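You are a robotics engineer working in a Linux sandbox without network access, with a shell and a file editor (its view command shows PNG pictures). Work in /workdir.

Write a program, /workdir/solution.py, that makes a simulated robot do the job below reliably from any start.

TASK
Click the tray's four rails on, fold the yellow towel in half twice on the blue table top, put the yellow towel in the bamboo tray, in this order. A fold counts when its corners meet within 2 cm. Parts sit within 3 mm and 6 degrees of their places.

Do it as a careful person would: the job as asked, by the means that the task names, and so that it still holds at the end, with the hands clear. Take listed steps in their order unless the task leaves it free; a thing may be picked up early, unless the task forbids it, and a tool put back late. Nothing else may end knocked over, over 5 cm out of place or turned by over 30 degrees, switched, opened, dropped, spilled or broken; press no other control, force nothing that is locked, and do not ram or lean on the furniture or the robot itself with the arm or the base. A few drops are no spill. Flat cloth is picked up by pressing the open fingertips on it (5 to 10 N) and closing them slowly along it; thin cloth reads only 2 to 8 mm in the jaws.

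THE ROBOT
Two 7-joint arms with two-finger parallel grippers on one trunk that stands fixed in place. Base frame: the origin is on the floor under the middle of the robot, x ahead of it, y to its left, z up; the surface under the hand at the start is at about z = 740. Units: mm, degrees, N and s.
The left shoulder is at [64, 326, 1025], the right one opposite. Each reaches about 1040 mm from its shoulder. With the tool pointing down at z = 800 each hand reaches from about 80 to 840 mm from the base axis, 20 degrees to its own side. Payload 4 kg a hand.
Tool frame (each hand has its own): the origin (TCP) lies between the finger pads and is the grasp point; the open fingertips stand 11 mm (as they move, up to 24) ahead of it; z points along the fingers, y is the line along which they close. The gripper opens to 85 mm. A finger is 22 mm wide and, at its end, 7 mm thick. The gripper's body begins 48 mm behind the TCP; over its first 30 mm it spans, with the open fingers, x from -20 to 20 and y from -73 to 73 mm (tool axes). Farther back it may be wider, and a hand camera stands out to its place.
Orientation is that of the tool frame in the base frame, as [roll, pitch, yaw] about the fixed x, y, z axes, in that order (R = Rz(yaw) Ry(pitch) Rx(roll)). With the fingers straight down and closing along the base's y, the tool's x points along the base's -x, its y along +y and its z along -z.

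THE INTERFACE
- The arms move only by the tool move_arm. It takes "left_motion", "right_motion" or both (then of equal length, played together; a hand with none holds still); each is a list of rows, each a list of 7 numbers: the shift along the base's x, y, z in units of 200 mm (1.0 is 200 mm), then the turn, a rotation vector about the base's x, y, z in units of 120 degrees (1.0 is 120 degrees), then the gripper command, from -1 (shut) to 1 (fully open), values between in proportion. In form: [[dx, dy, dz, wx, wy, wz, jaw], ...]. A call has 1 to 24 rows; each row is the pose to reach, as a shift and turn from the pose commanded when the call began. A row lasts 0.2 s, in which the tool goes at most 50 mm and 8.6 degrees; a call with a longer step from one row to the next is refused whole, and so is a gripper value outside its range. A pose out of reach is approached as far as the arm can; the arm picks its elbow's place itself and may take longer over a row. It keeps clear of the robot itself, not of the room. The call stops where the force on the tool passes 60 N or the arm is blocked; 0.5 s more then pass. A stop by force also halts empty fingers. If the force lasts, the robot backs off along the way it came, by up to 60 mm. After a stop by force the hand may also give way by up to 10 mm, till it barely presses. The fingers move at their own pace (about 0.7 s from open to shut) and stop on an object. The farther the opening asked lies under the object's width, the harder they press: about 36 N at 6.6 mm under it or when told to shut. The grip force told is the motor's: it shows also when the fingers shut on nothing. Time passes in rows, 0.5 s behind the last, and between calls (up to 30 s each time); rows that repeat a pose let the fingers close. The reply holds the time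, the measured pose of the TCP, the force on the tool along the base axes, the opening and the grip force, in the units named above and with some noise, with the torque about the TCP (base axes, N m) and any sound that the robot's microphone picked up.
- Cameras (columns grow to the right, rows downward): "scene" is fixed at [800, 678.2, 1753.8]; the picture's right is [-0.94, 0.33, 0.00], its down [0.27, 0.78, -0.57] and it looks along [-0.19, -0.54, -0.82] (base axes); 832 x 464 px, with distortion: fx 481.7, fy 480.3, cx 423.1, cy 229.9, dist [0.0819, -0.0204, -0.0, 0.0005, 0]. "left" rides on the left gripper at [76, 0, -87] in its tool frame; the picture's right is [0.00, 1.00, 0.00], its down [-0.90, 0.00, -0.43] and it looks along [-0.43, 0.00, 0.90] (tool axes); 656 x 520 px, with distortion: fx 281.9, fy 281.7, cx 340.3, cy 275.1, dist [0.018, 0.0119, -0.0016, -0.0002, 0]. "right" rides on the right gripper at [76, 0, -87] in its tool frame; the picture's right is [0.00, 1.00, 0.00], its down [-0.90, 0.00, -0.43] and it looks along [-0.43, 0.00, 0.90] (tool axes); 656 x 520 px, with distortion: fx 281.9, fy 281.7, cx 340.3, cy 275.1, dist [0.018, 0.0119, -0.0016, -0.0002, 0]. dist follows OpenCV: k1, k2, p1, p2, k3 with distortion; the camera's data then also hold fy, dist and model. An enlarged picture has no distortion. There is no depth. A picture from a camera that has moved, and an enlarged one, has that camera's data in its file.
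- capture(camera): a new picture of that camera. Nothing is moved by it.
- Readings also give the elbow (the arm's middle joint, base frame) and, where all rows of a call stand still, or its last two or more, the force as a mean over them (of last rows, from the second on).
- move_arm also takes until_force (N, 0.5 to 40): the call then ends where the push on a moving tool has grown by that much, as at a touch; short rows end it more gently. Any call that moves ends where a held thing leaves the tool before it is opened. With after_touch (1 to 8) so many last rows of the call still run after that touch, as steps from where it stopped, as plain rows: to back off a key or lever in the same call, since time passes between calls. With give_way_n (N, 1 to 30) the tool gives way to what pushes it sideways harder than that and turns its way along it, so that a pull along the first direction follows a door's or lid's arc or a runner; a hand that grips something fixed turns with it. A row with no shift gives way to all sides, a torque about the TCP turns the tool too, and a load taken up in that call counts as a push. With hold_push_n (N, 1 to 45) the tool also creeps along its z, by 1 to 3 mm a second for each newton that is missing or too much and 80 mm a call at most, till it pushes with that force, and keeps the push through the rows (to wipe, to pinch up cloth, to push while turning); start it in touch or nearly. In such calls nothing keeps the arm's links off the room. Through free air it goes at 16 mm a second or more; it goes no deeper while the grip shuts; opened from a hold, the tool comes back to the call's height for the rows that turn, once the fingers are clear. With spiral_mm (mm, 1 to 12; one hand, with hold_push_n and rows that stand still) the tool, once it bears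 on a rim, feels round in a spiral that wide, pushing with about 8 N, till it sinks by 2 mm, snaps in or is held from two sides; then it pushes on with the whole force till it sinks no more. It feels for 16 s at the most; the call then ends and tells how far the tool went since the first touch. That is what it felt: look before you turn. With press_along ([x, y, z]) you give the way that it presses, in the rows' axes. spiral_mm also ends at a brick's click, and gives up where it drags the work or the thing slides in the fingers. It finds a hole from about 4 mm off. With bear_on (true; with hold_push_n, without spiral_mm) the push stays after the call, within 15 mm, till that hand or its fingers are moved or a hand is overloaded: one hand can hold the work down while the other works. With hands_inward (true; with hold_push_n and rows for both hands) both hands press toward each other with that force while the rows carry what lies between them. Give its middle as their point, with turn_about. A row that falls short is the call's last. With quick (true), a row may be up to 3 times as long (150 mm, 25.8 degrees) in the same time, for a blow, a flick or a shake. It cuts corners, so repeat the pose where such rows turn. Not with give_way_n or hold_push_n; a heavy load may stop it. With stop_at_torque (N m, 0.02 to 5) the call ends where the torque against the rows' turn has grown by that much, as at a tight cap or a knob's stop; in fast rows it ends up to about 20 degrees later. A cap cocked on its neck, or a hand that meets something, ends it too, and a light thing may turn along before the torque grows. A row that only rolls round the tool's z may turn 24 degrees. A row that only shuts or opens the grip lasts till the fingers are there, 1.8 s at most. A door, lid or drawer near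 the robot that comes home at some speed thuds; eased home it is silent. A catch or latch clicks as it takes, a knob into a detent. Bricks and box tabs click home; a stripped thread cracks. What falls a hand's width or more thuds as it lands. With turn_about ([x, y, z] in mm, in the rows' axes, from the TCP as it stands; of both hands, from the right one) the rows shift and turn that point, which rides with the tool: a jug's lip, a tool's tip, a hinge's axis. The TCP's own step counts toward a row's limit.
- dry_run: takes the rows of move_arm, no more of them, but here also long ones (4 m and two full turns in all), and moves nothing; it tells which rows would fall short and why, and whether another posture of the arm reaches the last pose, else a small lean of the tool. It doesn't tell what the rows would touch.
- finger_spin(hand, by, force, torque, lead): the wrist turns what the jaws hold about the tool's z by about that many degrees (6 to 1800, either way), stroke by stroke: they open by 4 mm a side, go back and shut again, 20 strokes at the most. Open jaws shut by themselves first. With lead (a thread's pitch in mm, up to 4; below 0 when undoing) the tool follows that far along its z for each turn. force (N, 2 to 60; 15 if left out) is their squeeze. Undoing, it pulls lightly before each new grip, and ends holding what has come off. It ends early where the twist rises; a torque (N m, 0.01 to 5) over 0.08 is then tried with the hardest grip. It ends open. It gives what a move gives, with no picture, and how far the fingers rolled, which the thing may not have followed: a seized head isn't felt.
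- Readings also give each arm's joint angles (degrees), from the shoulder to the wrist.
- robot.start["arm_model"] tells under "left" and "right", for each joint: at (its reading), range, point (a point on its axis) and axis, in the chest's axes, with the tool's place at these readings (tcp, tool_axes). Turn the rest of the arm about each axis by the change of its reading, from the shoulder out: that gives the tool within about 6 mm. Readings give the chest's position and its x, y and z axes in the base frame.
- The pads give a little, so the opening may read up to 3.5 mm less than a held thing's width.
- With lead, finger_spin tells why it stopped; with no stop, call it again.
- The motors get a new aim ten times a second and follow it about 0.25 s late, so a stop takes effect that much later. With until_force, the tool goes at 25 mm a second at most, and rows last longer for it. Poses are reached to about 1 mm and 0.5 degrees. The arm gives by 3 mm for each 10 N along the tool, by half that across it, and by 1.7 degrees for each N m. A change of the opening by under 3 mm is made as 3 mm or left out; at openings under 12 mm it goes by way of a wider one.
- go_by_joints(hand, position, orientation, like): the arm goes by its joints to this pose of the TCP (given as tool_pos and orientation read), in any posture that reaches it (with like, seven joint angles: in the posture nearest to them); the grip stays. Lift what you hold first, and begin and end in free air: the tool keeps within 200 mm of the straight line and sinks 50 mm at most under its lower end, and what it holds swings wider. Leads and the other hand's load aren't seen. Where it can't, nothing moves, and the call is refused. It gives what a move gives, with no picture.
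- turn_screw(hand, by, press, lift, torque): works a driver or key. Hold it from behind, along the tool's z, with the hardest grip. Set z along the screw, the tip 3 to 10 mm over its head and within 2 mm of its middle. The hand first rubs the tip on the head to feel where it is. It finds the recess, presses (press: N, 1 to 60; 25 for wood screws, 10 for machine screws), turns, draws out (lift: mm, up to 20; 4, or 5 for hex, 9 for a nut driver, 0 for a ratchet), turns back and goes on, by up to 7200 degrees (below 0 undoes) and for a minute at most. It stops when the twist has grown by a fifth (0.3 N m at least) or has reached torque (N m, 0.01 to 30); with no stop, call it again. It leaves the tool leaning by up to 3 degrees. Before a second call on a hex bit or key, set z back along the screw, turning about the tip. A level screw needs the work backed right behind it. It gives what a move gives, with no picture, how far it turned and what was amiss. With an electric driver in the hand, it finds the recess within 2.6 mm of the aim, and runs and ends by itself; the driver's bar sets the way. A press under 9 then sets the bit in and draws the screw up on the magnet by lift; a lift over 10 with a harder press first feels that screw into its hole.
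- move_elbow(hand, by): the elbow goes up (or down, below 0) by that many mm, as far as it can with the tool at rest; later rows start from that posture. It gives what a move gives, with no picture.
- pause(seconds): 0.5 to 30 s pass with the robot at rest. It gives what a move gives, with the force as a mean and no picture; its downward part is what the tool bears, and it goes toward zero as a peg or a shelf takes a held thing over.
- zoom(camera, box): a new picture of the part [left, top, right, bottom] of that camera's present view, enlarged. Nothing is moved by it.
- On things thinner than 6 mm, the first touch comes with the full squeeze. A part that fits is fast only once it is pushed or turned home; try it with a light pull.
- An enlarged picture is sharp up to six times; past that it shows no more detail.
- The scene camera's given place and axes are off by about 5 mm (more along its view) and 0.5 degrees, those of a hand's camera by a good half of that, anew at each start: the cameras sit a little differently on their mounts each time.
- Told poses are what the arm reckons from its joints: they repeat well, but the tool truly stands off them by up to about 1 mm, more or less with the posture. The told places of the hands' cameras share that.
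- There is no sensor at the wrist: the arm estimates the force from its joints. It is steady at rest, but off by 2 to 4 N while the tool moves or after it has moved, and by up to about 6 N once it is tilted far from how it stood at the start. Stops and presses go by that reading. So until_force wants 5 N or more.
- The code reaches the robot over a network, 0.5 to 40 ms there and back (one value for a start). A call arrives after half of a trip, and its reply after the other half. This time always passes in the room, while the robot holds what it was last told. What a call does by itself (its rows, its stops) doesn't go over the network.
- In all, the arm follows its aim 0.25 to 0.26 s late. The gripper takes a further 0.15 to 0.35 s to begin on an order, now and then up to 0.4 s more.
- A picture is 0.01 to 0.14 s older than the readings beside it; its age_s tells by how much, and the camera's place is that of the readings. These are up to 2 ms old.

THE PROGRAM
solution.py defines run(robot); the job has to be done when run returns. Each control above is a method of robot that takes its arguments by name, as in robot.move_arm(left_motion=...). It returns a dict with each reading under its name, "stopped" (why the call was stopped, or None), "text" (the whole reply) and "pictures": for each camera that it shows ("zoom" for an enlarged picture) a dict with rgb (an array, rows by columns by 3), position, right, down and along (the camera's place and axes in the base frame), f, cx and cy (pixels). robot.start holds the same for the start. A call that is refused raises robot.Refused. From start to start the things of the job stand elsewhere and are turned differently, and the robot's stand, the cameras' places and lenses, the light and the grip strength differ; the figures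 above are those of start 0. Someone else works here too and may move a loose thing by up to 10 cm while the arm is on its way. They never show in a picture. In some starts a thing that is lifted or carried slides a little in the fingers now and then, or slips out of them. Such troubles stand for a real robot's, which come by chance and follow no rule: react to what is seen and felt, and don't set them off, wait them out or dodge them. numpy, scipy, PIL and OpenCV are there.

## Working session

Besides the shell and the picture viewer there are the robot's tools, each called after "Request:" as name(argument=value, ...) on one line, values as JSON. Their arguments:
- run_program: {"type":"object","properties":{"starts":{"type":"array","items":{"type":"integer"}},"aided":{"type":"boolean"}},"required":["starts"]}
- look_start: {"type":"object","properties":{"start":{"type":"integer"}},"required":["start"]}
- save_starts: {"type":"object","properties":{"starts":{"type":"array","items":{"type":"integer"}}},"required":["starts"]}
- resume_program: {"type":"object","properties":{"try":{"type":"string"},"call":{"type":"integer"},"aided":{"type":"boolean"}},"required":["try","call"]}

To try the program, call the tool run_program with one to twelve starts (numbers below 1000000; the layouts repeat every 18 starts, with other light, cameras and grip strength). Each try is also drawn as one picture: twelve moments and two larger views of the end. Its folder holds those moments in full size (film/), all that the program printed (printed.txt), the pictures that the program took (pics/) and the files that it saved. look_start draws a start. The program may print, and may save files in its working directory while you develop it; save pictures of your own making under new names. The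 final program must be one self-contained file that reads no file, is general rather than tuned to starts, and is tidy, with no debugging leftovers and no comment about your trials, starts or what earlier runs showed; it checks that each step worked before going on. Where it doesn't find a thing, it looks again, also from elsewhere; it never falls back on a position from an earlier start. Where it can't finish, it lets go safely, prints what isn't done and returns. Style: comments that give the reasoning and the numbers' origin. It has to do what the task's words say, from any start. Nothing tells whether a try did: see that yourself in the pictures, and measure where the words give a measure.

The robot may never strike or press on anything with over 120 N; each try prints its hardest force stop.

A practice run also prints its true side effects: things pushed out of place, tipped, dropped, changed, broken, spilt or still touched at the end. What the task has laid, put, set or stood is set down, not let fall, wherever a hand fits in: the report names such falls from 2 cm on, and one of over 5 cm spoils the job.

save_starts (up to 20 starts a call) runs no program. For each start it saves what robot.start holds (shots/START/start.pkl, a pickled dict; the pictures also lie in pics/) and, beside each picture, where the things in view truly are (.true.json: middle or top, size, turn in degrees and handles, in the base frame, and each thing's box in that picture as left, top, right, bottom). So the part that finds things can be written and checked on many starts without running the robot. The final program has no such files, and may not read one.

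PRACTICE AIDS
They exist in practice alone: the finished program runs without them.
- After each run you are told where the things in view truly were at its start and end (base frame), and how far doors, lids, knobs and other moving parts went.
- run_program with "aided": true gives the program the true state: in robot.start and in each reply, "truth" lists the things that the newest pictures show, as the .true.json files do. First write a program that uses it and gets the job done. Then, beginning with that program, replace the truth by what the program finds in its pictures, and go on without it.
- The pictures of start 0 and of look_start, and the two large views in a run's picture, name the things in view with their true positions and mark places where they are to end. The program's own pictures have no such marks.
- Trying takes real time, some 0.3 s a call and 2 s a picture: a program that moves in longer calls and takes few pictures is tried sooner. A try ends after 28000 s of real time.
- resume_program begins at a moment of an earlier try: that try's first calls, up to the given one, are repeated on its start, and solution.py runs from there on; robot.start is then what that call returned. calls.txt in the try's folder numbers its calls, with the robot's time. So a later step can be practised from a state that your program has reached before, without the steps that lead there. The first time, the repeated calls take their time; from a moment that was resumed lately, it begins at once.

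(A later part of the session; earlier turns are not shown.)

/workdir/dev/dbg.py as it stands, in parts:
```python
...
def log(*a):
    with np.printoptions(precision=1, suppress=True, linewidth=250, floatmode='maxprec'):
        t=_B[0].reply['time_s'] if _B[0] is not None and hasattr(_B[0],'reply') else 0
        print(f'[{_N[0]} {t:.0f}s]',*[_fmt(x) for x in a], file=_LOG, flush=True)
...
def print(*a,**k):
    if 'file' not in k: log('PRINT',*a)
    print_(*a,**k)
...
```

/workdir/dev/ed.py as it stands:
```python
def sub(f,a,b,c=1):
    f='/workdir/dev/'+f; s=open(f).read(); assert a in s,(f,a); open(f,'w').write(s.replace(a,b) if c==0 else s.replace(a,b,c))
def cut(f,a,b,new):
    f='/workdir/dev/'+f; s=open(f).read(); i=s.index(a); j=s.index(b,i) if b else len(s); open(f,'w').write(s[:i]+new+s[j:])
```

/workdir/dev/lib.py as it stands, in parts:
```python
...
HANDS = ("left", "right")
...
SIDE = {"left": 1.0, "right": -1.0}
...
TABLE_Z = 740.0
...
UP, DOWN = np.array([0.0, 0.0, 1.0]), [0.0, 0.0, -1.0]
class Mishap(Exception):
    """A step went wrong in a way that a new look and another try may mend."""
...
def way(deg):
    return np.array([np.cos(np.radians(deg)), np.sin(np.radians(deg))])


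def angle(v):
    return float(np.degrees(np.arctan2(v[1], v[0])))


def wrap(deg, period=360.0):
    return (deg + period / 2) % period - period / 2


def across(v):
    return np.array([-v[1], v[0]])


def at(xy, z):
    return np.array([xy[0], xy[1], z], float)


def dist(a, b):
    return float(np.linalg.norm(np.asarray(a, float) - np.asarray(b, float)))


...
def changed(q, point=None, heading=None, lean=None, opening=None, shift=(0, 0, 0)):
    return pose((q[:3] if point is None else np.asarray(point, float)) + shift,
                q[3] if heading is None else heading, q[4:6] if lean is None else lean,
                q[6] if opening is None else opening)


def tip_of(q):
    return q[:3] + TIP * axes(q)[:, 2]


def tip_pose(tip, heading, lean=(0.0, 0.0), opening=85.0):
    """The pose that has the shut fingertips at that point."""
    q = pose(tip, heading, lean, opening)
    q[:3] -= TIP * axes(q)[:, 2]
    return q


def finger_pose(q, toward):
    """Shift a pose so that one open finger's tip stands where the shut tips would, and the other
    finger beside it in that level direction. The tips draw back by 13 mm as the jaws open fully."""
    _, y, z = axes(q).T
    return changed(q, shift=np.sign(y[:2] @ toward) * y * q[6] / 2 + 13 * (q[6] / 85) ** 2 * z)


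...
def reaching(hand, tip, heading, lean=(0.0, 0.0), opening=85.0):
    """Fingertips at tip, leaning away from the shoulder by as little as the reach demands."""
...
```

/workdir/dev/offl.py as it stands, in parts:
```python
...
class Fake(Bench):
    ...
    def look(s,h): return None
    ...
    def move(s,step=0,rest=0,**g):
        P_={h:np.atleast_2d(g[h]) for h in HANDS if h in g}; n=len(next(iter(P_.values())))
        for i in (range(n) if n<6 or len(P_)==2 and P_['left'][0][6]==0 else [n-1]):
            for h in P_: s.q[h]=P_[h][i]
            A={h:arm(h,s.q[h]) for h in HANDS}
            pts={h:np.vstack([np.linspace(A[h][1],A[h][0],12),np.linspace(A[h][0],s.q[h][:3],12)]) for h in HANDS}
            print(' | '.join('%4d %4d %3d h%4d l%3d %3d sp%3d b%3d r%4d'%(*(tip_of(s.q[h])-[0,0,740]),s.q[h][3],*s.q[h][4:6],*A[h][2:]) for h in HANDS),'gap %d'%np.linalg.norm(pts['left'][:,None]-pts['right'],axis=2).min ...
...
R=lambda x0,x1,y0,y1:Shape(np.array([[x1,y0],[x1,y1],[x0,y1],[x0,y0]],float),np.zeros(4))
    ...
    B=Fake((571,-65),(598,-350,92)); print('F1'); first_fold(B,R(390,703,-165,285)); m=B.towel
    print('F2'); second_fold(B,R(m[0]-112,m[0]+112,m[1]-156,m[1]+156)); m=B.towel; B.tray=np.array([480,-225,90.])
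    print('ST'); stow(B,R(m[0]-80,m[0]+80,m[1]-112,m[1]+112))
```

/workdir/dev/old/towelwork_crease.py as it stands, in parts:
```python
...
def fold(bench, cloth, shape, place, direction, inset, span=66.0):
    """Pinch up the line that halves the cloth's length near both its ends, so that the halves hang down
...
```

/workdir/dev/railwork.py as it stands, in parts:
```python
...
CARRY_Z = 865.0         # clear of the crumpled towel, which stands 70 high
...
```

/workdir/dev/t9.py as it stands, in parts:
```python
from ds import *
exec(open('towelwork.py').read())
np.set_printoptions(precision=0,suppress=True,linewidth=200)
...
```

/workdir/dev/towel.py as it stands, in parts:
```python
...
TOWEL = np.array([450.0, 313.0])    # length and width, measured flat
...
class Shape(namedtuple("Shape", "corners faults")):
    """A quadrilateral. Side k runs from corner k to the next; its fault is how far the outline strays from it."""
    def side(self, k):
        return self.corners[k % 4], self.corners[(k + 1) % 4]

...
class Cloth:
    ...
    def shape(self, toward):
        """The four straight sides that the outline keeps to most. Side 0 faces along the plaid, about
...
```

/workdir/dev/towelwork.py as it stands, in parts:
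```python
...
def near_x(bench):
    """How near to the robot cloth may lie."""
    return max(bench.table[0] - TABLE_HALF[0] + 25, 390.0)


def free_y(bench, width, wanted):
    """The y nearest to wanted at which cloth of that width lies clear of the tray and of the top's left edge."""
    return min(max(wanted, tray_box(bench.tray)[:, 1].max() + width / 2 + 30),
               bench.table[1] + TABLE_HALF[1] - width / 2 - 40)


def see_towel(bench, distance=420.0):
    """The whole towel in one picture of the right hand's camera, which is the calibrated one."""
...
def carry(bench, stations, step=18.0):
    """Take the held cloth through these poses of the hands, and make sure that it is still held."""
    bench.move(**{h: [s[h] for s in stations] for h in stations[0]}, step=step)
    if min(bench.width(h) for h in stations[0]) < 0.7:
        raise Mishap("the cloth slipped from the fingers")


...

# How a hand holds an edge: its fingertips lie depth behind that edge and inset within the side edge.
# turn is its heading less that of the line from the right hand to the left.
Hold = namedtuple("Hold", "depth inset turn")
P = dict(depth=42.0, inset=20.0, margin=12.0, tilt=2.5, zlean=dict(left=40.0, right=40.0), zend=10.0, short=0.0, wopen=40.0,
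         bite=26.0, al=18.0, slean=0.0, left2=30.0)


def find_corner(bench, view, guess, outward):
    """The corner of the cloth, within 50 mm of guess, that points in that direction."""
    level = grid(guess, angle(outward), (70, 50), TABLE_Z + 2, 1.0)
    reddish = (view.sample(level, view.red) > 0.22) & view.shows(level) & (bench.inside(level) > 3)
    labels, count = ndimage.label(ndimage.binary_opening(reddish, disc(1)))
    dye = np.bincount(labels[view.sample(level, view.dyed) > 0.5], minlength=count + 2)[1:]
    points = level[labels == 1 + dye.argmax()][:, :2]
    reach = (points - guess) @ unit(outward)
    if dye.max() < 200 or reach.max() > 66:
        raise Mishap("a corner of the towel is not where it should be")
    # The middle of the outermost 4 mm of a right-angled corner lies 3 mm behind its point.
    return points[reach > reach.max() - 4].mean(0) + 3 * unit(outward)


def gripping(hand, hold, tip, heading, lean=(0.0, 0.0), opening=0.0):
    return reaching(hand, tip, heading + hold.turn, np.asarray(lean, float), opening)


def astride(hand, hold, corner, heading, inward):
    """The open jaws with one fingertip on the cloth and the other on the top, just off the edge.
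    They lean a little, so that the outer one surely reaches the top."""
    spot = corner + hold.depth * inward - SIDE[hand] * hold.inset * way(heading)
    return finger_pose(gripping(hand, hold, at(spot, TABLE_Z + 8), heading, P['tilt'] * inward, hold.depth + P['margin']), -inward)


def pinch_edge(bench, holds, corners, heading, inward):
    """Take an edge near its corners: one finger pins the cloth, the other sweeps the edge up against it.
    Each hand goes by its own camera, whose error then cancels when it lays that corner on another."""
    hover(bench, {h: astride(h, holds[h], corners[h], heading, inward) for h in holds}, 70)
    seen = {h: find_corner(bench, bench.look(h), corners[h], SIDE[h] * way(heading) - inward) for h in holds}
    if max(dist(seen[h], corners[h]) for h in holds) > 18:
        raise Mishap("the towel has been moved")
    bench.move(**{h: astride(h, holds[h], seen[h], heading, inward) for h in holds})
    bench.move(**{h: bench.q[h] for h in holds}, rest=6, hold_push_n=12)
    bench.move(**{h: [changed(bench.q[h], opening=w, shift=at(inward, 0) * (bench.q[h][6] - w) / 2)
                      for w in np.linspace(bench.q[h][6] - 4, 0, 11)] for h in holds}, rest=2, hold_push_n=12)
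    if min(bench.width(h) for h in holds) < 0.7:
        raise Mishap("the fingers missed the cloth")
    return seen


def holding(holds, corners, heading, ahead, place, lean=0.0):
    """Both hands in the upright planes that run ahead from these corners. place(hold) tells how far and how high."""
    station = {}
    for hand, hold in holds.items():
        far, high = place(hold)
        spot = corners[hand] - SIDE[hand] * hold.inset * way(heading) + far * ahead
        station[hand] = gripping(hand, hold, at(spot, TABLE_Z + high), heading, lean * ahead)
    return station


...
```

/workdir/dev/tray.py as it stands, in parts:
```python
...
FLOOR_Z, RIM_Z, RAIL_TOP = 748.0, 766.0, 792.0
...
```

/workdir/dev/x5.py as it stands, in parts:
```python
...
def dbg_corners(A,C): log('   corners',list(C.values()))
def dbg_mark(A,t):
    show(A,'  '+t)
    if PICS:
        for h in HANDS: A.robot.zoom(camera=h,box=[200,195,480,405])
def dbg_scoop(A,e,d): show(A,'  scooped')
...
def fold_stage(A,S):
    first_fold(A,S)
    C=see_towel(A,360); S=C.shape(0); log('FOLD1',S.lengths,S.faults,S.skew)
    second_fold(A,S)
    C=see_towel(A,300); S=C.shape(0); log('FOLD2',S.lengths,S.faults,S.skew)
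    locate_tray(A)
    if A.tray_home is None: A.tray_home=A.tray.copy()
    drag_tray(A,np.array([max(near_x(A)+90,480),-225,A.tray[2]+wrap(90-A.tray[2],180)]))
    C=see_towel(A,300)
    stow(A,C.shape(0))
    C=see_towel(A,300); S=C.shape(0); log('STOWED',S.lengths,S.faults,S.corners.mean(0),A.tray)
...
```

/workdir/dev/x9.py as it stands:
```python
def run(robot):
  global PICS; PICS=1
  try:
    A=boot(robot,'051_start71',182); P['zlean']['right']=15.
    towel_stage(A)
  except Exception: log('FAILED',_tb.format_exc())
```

View /workdir/pics/m.png

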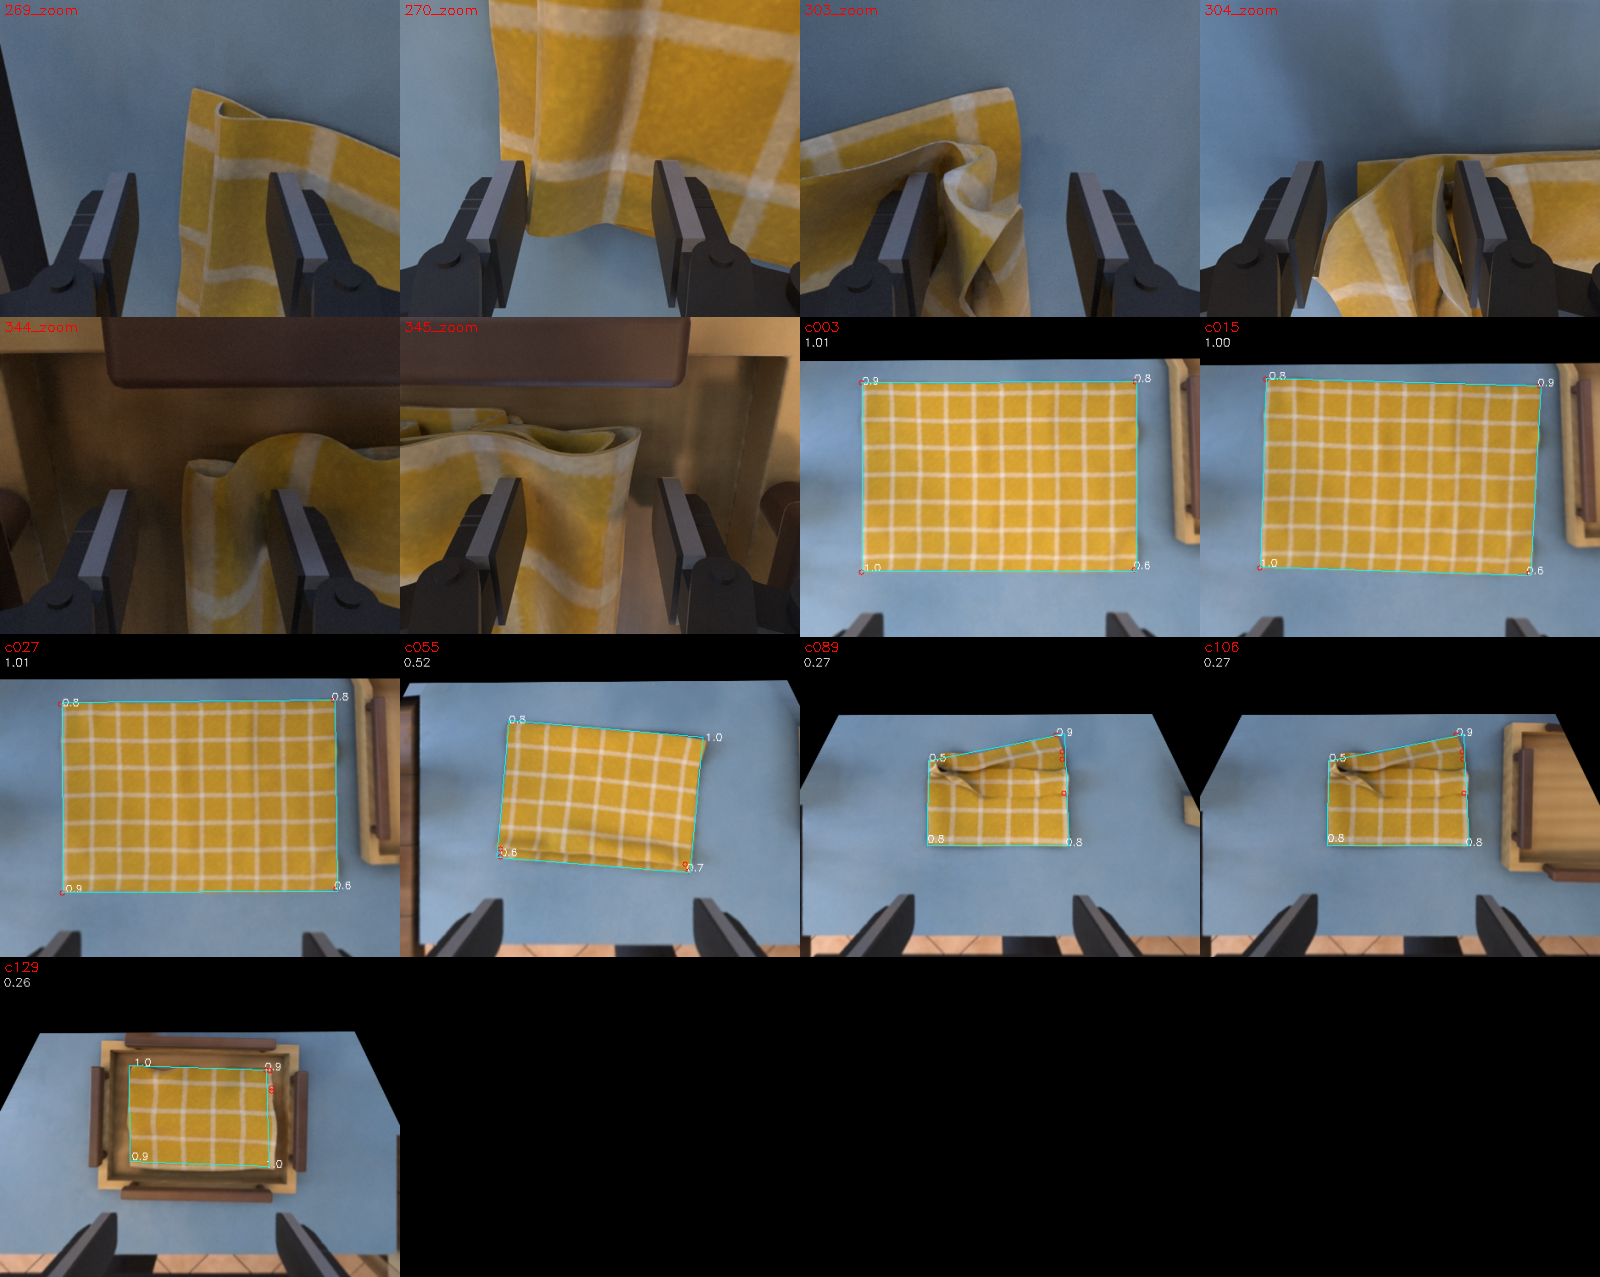

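```bash
cd /workdir/dev; python3 - <<'E'
exec(open('ed.py').read())
cut('towelwork.py','# How a hand holds an edge','def find_corner','''# How a hand holds an edge: its fingertips lie depth behind that edge and inset within the side edge.
# turn is its heading less that of the line from the right hand to the left; lean is how it lets go.
Hold = namedtuple("Hold", "depth inset turn lean")
P = dict(pd1=42.0, d1=31.0, inset=20.0, margin=12.0, tilt=2.5, zl1=-12.0, zend=10.0, short1=0.0, wopen=40.0, loop1=8.0, peel1=5.0, shear=4.0,
         bite=26.0, al=18.0, left2=30.0, zl2=-5.0, H=65.0, loop2=4.0, peel2=7.0, short2=13.0, shortl=0.0, rail=1, brush=90.0)


''')
sub('towelwork.py','''def gripping(hand, hold, tip, heading, lean=(0.0, 0.0), opening=0.0):
    return reaching(hand, tip, heading + hold.turn, np.asarray(lean, float), opening)


def astride(hand, hold, corner, heading, inward):''','''def astride(hand, hold, corner, heading, inward, depth):''')
sub('towelwork.py','''    spot = corner + hold.depth * inward - SIDE[hand] * hold.inset * way(heading)
    return finger_pose(gripping(hand, hold, at(spot, TABLE_Z + 8), heading, P['tilt'] * inward, hold.depth + P['margin']), -inward)


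def pinch_edge(bench, holds, corners, heading, inward):''','''    tip = at(corner + depth * inward - SIDE[hand] * hold.inset * way(heading), TABLE_Z + 8)
    return finger_pose(reaching(hand, tip, heading + hold.turn, P['tilt'] * inward, depth + P['margin']), -inward)


def pinch_edge(bench, holds, corners, heading, inward, depth):''')
sub('towelwork.py','corners[h], heading, inward) for h in holds}, 70)','corners[h], heading, inward, depth) for h in holds}, 70)')
sub('towelwork.py','seen[h], heading, inward) for h in holds})','seen[h], heading, inward, depth) for h in holds})')
cut('towelwork.py','def holding(',None,'''def holding(holds, corners, heading, ahead, place, share=0.0):
    """Both hands in the upright planes that run ahead from these corners. place(hold) tells how far and
    how high; share is the part of its last lean that a hand has by then."""
    station = {}
    for hand, hold in holds.items():
        far, high = place(hold)
        spot = corners[hand] - SIDE[hand] * hold.inset * way(heading) + far * ahead
        station[hand] = reaching(hand, at(spot, TABLE_Z + high), heading + hold.turn, share * hold.lean * ahead, 0)
    return station


def ends(middle, heading, width):
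    return {h: middle + SIDE[h] * way(heading) * width / 2 for h in HANDS}


def hang_up(holds, corners, heading, inward, goal, turn, length):
    """Peel the cloth off the top by its held edge, and swing it round until it hangs over the goal
    with that heading. The hands keep their distance."""
    sense = np.sign(inward @ across(way(heading)))
    start, width = (corners["left"] + corners["right"]) / 2, dist(*corners.values())
    stations = []
    for done, rise, share in ((0.0, 0.12, 0.9), (0.3, 0.4, 0.75), (0.6, 0.7, 0.6), (0.85, 1.0, 0.45), (1.0, 1.0, 0.35)):
        turned = heading + done * (turn - heading)
        middle = start + done * (goal - start) + inward * (35 + 0.35 * length * rise) * (1 - done)
        stations.append(holding(holds, ends(middle, turned, width), turned, sense * across(way(turned)),
                                lambda hold: (0.0, rise * (length - hold.depth + 25)), share))
    return stations


def fold_over(bench, holds, corners, heading, ahead, length, crease, peel, short, shear=0.0):
    """Lay the lower half of the hanging cloth ahead from about these corners, and the upper half back
    on it. Turning an edge over would leave the held part tucked under; this way it keeps its face up."""
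    def arc(degrees, more):
        return lambda hold: (crease, 4) + (crease - hold.depth - short[hold] + more) * way(degrees)

    def stations(*places):
        return [holding(holds, corners, heading, ahead, place, share) for place, share in places]

    # The lower edge touches down at a flat angle, so that it trails instead of stubbing.
    for s in stations((lambda hold: (-P['brush'] + 40, length - hold.depth - 3), 0.35), (lambda hold: (30.0, length - hold.depth - 30), 0.35),
                      (lambda hold: (crease + 45, crease - hold.depth), 0.3), (arc(105, peel), 0.25)):
        carry(bench, [s], 15)
    corners = {h: find_corner(bench, bench.look(h), corners[h], SIDE[h] * way(heading) - ahead) + shear * way(heading) for h in HANDS}
    dbg_corners(bench, corners)
    for s in stations((arc(130, peel), 0.65), (arc(155, peel), 0.9)):
        carry(bench, [s], 12)
    last = stations((lambda hold: (hold.depth + short[hold], P['zend'] + 4 * (hold.lean > 0)), 1.0))
    carry(bench, last, 12)
    release(bench, holds, last[0], -ahead)


def release(bench, holds, poses, outward):
    """Open so that the held edge springs flat, with the finger still that could drag it. A hand that
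    has a finger under the cloth draws it out before it rises."""
    under = {h: holds[h].lean > 0 for h in holds}
    opened = {h: [finger_pose(changed(q, opening=w), -outward if under[h] else outward)
                  for w in np.linspace(12, 24 if under[h] else P['wopen'], 4)] for h, q in poses.items()}
    bench.move(**opened)
    dbg_mark(bench, "open")
    bench.move(**{h: [changed(opened[h][-1], shift=at(42 * outward, z - 30) if under[h] else z * UP) for z in (30, 80)] for h in poses}, step=10)
    dbg_mark(bench, "off")
    bench.move(**{h: reaching(h, at(tip_of(bench.q[h]), CARRY_Z), bench.q[h][3] + 40 * under[h], opening=85) for h in poses})


def first_fold(bench, shape):
    """Take the left hem, and leave the towel with both hems toward the robot."""
    far, near = shape.side(1)
    heading = angle(far - near)
    inward = -across(way(heading))
    holds = {h: Hold(P['d1'], P['inset'], 0.0, P['zl1']) for h in HANDS}
    corners = pinch_edge(bench, holds, {"left": far, "right": near}, heading, inward, P['pd1'])
    # The right hand needs 160 mm beside the tray for the second fold.
    middle, ahead = np.array([near_x(bench) + 35, free_y(bench, TOWEL[1] + 130, 60) + 65]), way(0)
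    carry(bench, hang_up(holds, corners, heading, inward, middle - P['brush'] * ahead, 90, TOWEL[0]), 20)
    fold_over(bench, holds, ends(middle, 90, dist(*corners.values())), 90, ahead, TOWEL[0], TOWEL[0] / 2 - P['loop1'], P['peel1'],
              {holds['left']: P['short1']}, P['shear'])
    bench.towel = middle + ahead * TOWEL[0] / 4


def second_fold(bench, shape):
    """Take the right edge, and leave the towel with its corners away from the robot. A pinch would shift
    the two loose corners against each other. So the left hand lifts the edge at the crease, and the
    right hand goes under it there, runs along it, and takes both corners flat between its pads."""
    corner, crease = shape.side(3)
    heading = angle(crease - corner)
    along, inward = way(heading), across(way(heading))
    holds = {"left": Hold(P['left2'], 26.0, 0.0, P['zl2'])}
    crease = pinch_edge(bench, holds, {"left": crease - 8 * along}, heading, inward, 42.0)["left"]
    carry(bench, [{"left": changed(bench.q["left"], shift=at(-8 * along, 55))}], 12)

    def scoop(far, depth, opening, rise=0.0):
        # At 58 degrees the open knuckles just clear the top; the lower finger is 7 mm thick.
        tip = at(corner + far * along + depth * inward, TABLE_Z + 7 + rise)
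        return finger_pose(tip_pose(tip, heading - 180, 58 * inward, opening), inward)

    entry = dist(corner, crease) - 124
    bench.move(right=[scoop(entry, -30, 70, 150), scoop(entry, -15, 70)])
    seen = find_corner(bench, bench.look("right"), corner, -along - inward)
    dbg_corners(bench, {"right": seen})
    corner = corner + along * ((seen - corner) @ along)
    bench.move(right=[scoop(dist(corner, crease) - 124, P['bite'] + 8, 70), scoop(P['al'], P['bite'], 50)], step=8)
    bench.move(right=[scoop(P['al'], P['bite'], w) for w in (40, 30, 22, 14, 6, 0)], rest=2)
    if bench.width("right") < 1.6:      # two layers read 2.3
        raise Mishap("the fingers did not get both corners")
    dbg_scoop(bench, along, inward)
    holds["right"] = Hold(P['bite'], P['al'] + 8, -180.0, 58.0)
    corners = {"left": crease, "right": corner - 8 * along}
    turn = P['H']
    middle, ahead = np.array([near_x(bench) + 185, free_y(bench, 360, 30)]), across(way(turn))
    carry(bench, hang_up(holds, corners, heading, inward, middle - P['brush'] * ahead, turn, TOWEL[1]), 20)
    fold_over(bench, holds, ends(middle, turn, dist(*corners.values())), turn, ahead, TOWEL[1], TOWEL[1] / 2 - P['loop2'], P['peel2'],
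              {holds['left']: P['shortl'], holds['right']: P['short2']})
    bench.towel = middle + ahead * TOWEL[1] / 4


def stow(bench, shape):
    """Carry the twice folded towel by its last crease into the tray, which stands crosswise."""
    left, right = shape.side(2)
    heading, length = angle(left - right), 152.0
    inward = -across(way(heading))
    holds = {"left": Hold(44.0, 26.0, 0.0, 0.0), "right": Hold(44.0, 26.0, -180.0, 0.0)}
    corners = pinch_edge(bench, holds, {"left": left, "right": right}, heading, inward, 48.0)
    turn = 90 + wrap(bench.tray[2] - 90, 180)
    ahead = across(way(turn))
    goal = ends(bench.tray[:2] - ahead * length / 2, turn, dist(*corners.values()))
    floor, hang = FLOOR_Z - TABLE_Z, length - 44

    def over_tray(far, high):
        return holding(holds, goal, turn, ahead, lambda hold: (far, high))

    carry(bench, [holding(holds, corners, heading, inward, lambda hold: place) for place in ((48 + hang / 2, 0.9 * hang), (hang + 20, hang + 75))]
          + [over_tray(-55, hang + 75)], 15)
    for place in ((-55, hang + 20), (20, 110), (60, 60), (hang - 15, 28), (hang + 6, floor + 14), (hang + 2, floor + 6)):
        carry(bench, [over_tray(*place)], 12)
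    release(bench, holds, over_tray(hang + 2, floor + 6), ahead)
    bench.towel = bench.tray[:2]
''')
sub('x5.py','''C=see_towel(A,300); S=C.shape(0); log('FOLD2',S.lengths,S.faults,S.skew)''','''C=see_towel(A,300); S=C.shape(P['H']-90); log('FOLD2',S.lengths,S.faults,S.skew)''')
sub('x5.py','''stow(A,C.shape(0))''','''stow(A,C.shape(P['H']-90))''')
sub('x5.py','''480),-225,''','''480),-250,''')
sub('x9.py','''; P['zlean']['right']=15.''','')
sub('offl.py','''B.tray=np.array([480,-225,90.])
    print('ST'); stow(B,R(m[0]-80,m[0]+80,m[1]-112,m[1]+112))''','''B.tray=np.array([480,-250,90.])
    print('ST'); S=R(-78,78,-112,112); stow(B,Shape(m+S.corners@np.array([way(P['H']-90),way(P['H'])]),S.faults))''')
E
python3 offl.py
```

```text
F1
 683  269  71 h   0 l  0  -2 sp631 b 64 r   2 |  410  269  71 h   0 l  0  -2 sp711 b 85 r -60 gap 117
 683  269   1 h   0 l  0  -2 sp622 b 56 r   2 |  410  269   1 h   0 l  0  -2 sp703 b 76 r -60 gap 150
 683  269   1 h   0 l  0  -2 sp622 b 56 r   2 |  410  269   1 h   0 l  0  -2 sp703 b 76 r -60 gap 150
 683  242   1 h   0 l  0  -2 sp624 b 56 r   4 |  410  242   1 h   0 l  0  -2 sp680 b 70 r -59 gap 149
 683  231  53 h   0 l  0  10 sp645 b 68 r  18 |  410  231  53 h   0 l  0  10 sp611 b 50 r -50 gap 130
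 604  230 177 h  27 l -4   8 sp623 b 79 r  42 |  361  106 177 h  27 l -4   8 sp549 b 60 r -18 gap 189
 499  241 310 h  54 l -5   4 sp600 b 91 r  67 |  339   20 310 h  54 l -5   4 sp571 b 83 r   8 gap 251
 398  252 444 h  76 l -1   0 sp604 b105 r  88 |  334  -12 444 h  76 l -3   2 sp645 b106 r  29 gap 273
 335  261 444 h  90 l -2   0 sp572 b105 r 102 |  335  -11 444 h  90 l -1   3 sp639 b104 r  42 gap 274
 375  261 416 h  90 l -4   0 sp576 b102 r 101 |  375  -11 416 h  90 l -4   0 sp653 b106 r  46 gap 273
 455  261 389 h  90 l -4   0 sp606 b 99 r  98 |  455  -11 389 h  90 l -2   1 sp671 b103 r  52 gap 273
 687  261 186 h  90 l -3   0 sp688 b 89 r  95 |  687  -11 186 h  90 l  3   3 sp709 b 86 r  64 gap 274
 592  261 188 h  90 l -3   0 sp598 b 74 r  96 |  592  -11 188 h  90 l -3   0 sp673 b 85 r  60 gap 273
 519  265 150 h  90 l -7   0 sp541 b 68 r  96 |  519   -7 150 h  90 l -7   0 sp624 b 77 r  58 gap 273
 468  265  84 h  90 l-10   0 sp488 b 57 r  96 |  468   -7  84 h  90 l-10   0 sp579 b 66 r  58 gap 273
 456  265  10 h  90 l-12   0 sp468 b 46 r  95 |  456   -7  10 h  90 l-12   0 sp563 b 57 r  60 gap 273
 450  265  10 h  90 l-12   0 sp462 b 46 r  95 |  450   -7  10 h  90 l-12   0 sp558 b 57 r  60 gap 273
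 445  265  11 h  90 l-12   0 sp457 b 45 r  95 |  445   -7  11 h  90 l-12   0 sp554 b 56 r  59 gap 273
 440  265  11 h  90 l-12   0 sp453 b 45 r  95 |  440   -7  11 h  90 l-12   0 sp550 b 56 r  59 gap 273
 435  265  11 h  90 l-12   0 sp448 b 44 r  95 |  435   -7  11 h  90 l-12   0 sp546 b 55 r  59 gap 273
 435  265  41 h  90 l-12   0 sp453 b 48 r  96 |  435   -7  41 h  90 l-12   0 sp550 b 59 r  58 gap 273
 435  265  91 h  90 l-12   0 sp464 b 56 r  96 |  435   -7  91 h  90 l-12   0 sp560 b 65 r  57 gap 273
 435  265 125 h  90 l  0   0 sp414 b 45 r  99 |  435   -7 125 h  90 l  0   0 sp519 b 55 r  49 gap 273
F2
 615  -15  71 h   0 l  0   2 sp667 b 72 r  33 |  400 -400 256 h   0 l  0   0 sp459 b 68 r  12 gap 428
 615  -15   1 h   0 l  0   2 sp658 b 64 r  33 |  400 -400 256 h   0 l  0   0 sp459 b 68 r  12 gap 427
 615  -15   1 h   0 l  0   2 sp658 b 64 r  33 |  400 -400 256 h   0 l  0   0 sp459 b 68 r  12 gap 427
 615   11   1 h   0 l  0   2 sp644 b 62 r  32 |  400 -400 256 h   0 l  0   0 sp459 b 68 r  12 gap 451
 607   11  56 h   0 l  0   2 sp644 b 66 r  32 |  400 -400 256 h   0 l  0   0 sp459 b 68 r  12 gap 447
 607   11  56 h   0 l  0   2 sp644 b 66 r  32 |  517  -34 182 h-180 l  0  58 sp459 b 64 r-131 gap 108
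 607   11  56 h   0 l  0   2 sp644 b 66 r  32 |  517  -19  32 h-180 l  0  58 sp460 b 58 r-111 gap 109
 607   11  56 h   0 l  0   2 sp644 b 66 r  32 |  517   29  32 h-180 l  0  58 sp465 b 57 r-112 gap 95
 607   11  56 h   0 l  0   2 sp644 b 66 r  32 |  443   12  25 h-180 l  0  58 sp392 b 57 r -96 gap 170
 607   11  56 h   0 l  0   2 sp644 b 66 r  32 |  443   -5   7 h-180 l  0  58 sp394 b 57 r -93 gap 178
 615   17  36 h   0 l  0  -4 sp625 b 58 r  24 |  443   17  37 h-180 l  0  52 sp390 b 50 r-104 gap 173
 648   59 123 h  19 l  1  -3 sp650 b 70 r  41 |  486    2 124 h-160 l-14  41 sp518 b 62 r-141 gap 173
 672   81 215 h  39 l  1  -2 sp692 b 87 r  60 |  538  -26 218 h-141 l-21  27 sp647 b 91 r-151 gap 172
 686   80 308 h  55 l  9  -4 sp704 b 90 r  76 |  588  -60 312 h-124 l-12  19 sp700 b104 r-143 gap 175
 692   69 308 h  65 l 10  -4 sp704 b 88 r  87 |  620  -85 312 h-115 l -5  14 sp702 b101 r-132 gap 176
 656   86 280 h  65 l  1   0 sp709 b 98 r  86 |  583  -69 284 h-115 l-13  11 sp701 b105 r-135 gap 174
 584  120 253 h  65 l  1   0 sp626 b 79 r  86 |  511  -35 257 h-115 l-18   8 sp667 b 99 r-139 gap 172
 432  191 122 h  65 l  1   0 sp420 b 44 r  84 |  359   35 126 h-115 l-15   7 sp526 b 63 r-145 gap 172
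 503  158 129 h  65 l  1   0 sp496 b 52 r  85 |  428    3 120 h-115 l-13   6 sp552 b 65 r-142 gap 172
 548  137 103 h  65 l  2  -1 sp523 b 50 r  85 |  470  -16  96 h-115 l-34  15 sp637 b 90 r-129 gap 172
 579  122  58 h  65 l  4  -1 sp538 b 45 r  86 |  499  -29  54 h-115 l-45  23 sp691 b105 r-126 gap 173
 584  120  10 h  65 l  4  -2 sp533 b 39 r  85 |  503  -31  14 h-115 l-47  27 sp698 b105 r-123 gap 174
 589  118  10 h  65 l  4  -2 sp539 b 39 r  86 |  499  -30  18 h-115 l-47  27 sp694 b104 r-123 gap 174
 593  116  10 h  65 l  4  -2 sp543 b 40 r  86 |  498  -29  20 h-115 l-47  27 sp693 b104 r-123 gap 174
 598  114   9 h  65 l  4  -2 sp548 b 41 r  86 |  497  -29  21 h-115 l-47  27 sp692 b104 r-123 gap 174
 602  112   8 h  65 l  4  -2 sp553 b 41 r  86 |  496  -28  23 h-115 l-47  27 sp690 b103 r-123 gap 174
 602  112  38 h  65 l  4  -2 sp557 b 45 r  86 |  534  -46  23 h-115 l-47  27 sp724 b114 r-129 gap 178
 602  112  88 h  65 l  4  -2 sp567 b 51 r  86 |  534  -46  73 h-115 l-47  27 sp720 b116 r-130 gap 178
 602  112 125 h  65 l  0   0 sp604 b 65 r  86 |  534  -46 125 h -75 l  0   0 sp574 b 61 r-105 gap 172
ST
 486  166  70 h  65 l  2  -1 sp452 b 39 r  85 |  413   10  70 h-115 l  2  -1 sp494 b 45 r-162 gap 172
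 486  166   0 h  65 l  2  -1 sp439 b 28 r  85 |  413   10   0 h-115 l  2  -1 sp482 b 35 r-163 gap 172
 486  166   0 h  65 l  2  -1 sp439 b 28 r  85 |  413   10   0 h-115 l  2  -1 sp482 b 35 r-163 gap 172
 513  153   0 h  65 l  2  -1 sp469 b 32 r  85 |  440   -2   0 h-115 l  2  -1 sp493 b 36 r-160 gap 172
 562  130  97 h  65 l  0   0 sp554 b 56 r  86 |  489  -25  97 h-115 l  0   0 sp541 b 54 r-150 gap 172
 585  119 183 h  65 l  0   0 sp607 b 71 r  86 |  513  -36 183 h-115 l  0   0 sp582 b 68 r-147 gap 172
 611 -164 183 h  90 l  8  -8 sp701 b 76 r 131 |  611 -336 183 h -90 l  0   0 sp594 b 70 r -88 gap 175
 611 -164 128 h  90 l  5  -5 sp709 b 78 r 131 |  611 -336 128 h -90 l  0   0 sp575 b 62 r -88 gap 174
 536 -164 110 h  90 l  0   0 sp698 b 82 r 136 |  536 -336 110 h -90 l  0   0 sp498 b 51 r -88 gap 172
 496 -164  60 h  90 l  0   0 sp662 b 69 r 138 |  496 -336  60 h -90 l  0   0 sp445 b 39 r -88 gap 172
 463 -164  28 h  90 l  0   0 sp636 b 61 r 140 |  463 -336  28 h -90 l  0   0 sp406 b 30 r -88 gap 172
 442 -164  22 h  90 l  0   0 sp622 b 58 r 142 |  442 -336  22 h -90 l  0   0 sp384 b 27 r -88 gap 172
 446 -164  14 h  90 l  0   0 sp624 b 58 r 142 |  446 -336  14 h -90 l  0   0 sp387 b 26 r -88 gap 172
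 440 -164  13 h  90 l  0   0 sp620 b 57 r 142 |  440 -336  13 h -90 l  0   0 sp381 b 25 r -88 gap 172
 435 -164  13 h  90 l  0   0 sp617 b 57 r 142 |  435 -336  13 h -90 l  0   0 sp376 b 25 r -88 gap 172
 430 -164  12 h  90 l  0   0 sp615 b 56 r 143 |  430 -336  12 h -90 l  0   0 sp371 b 24 r -88 gap 172
 426 -164  11 h  90 l  0   0 sp612 b 56 r 143 |  426 -336  11 h -90 l  0   0 sp367 b 23 r -88 gap 172
 426 -164  41 h  90 l  0   0 sp615 b 59 r 143 |  426 -336  41 h -90 l  0   0 sp373 b 28 r -88 gap 172
 426 -164  91 h  90 l  0   0 sp625 b 65 r 143 |  426 -336  91 h -90 l  0   0 sp388 b 38 r -88 gap 172
 426 -164 125 h  90 l  0   0 sp633 b 70 r 143 |  426 -336 125 h -90 l  0   0 sp401 b 44 r -88 gap 172
```

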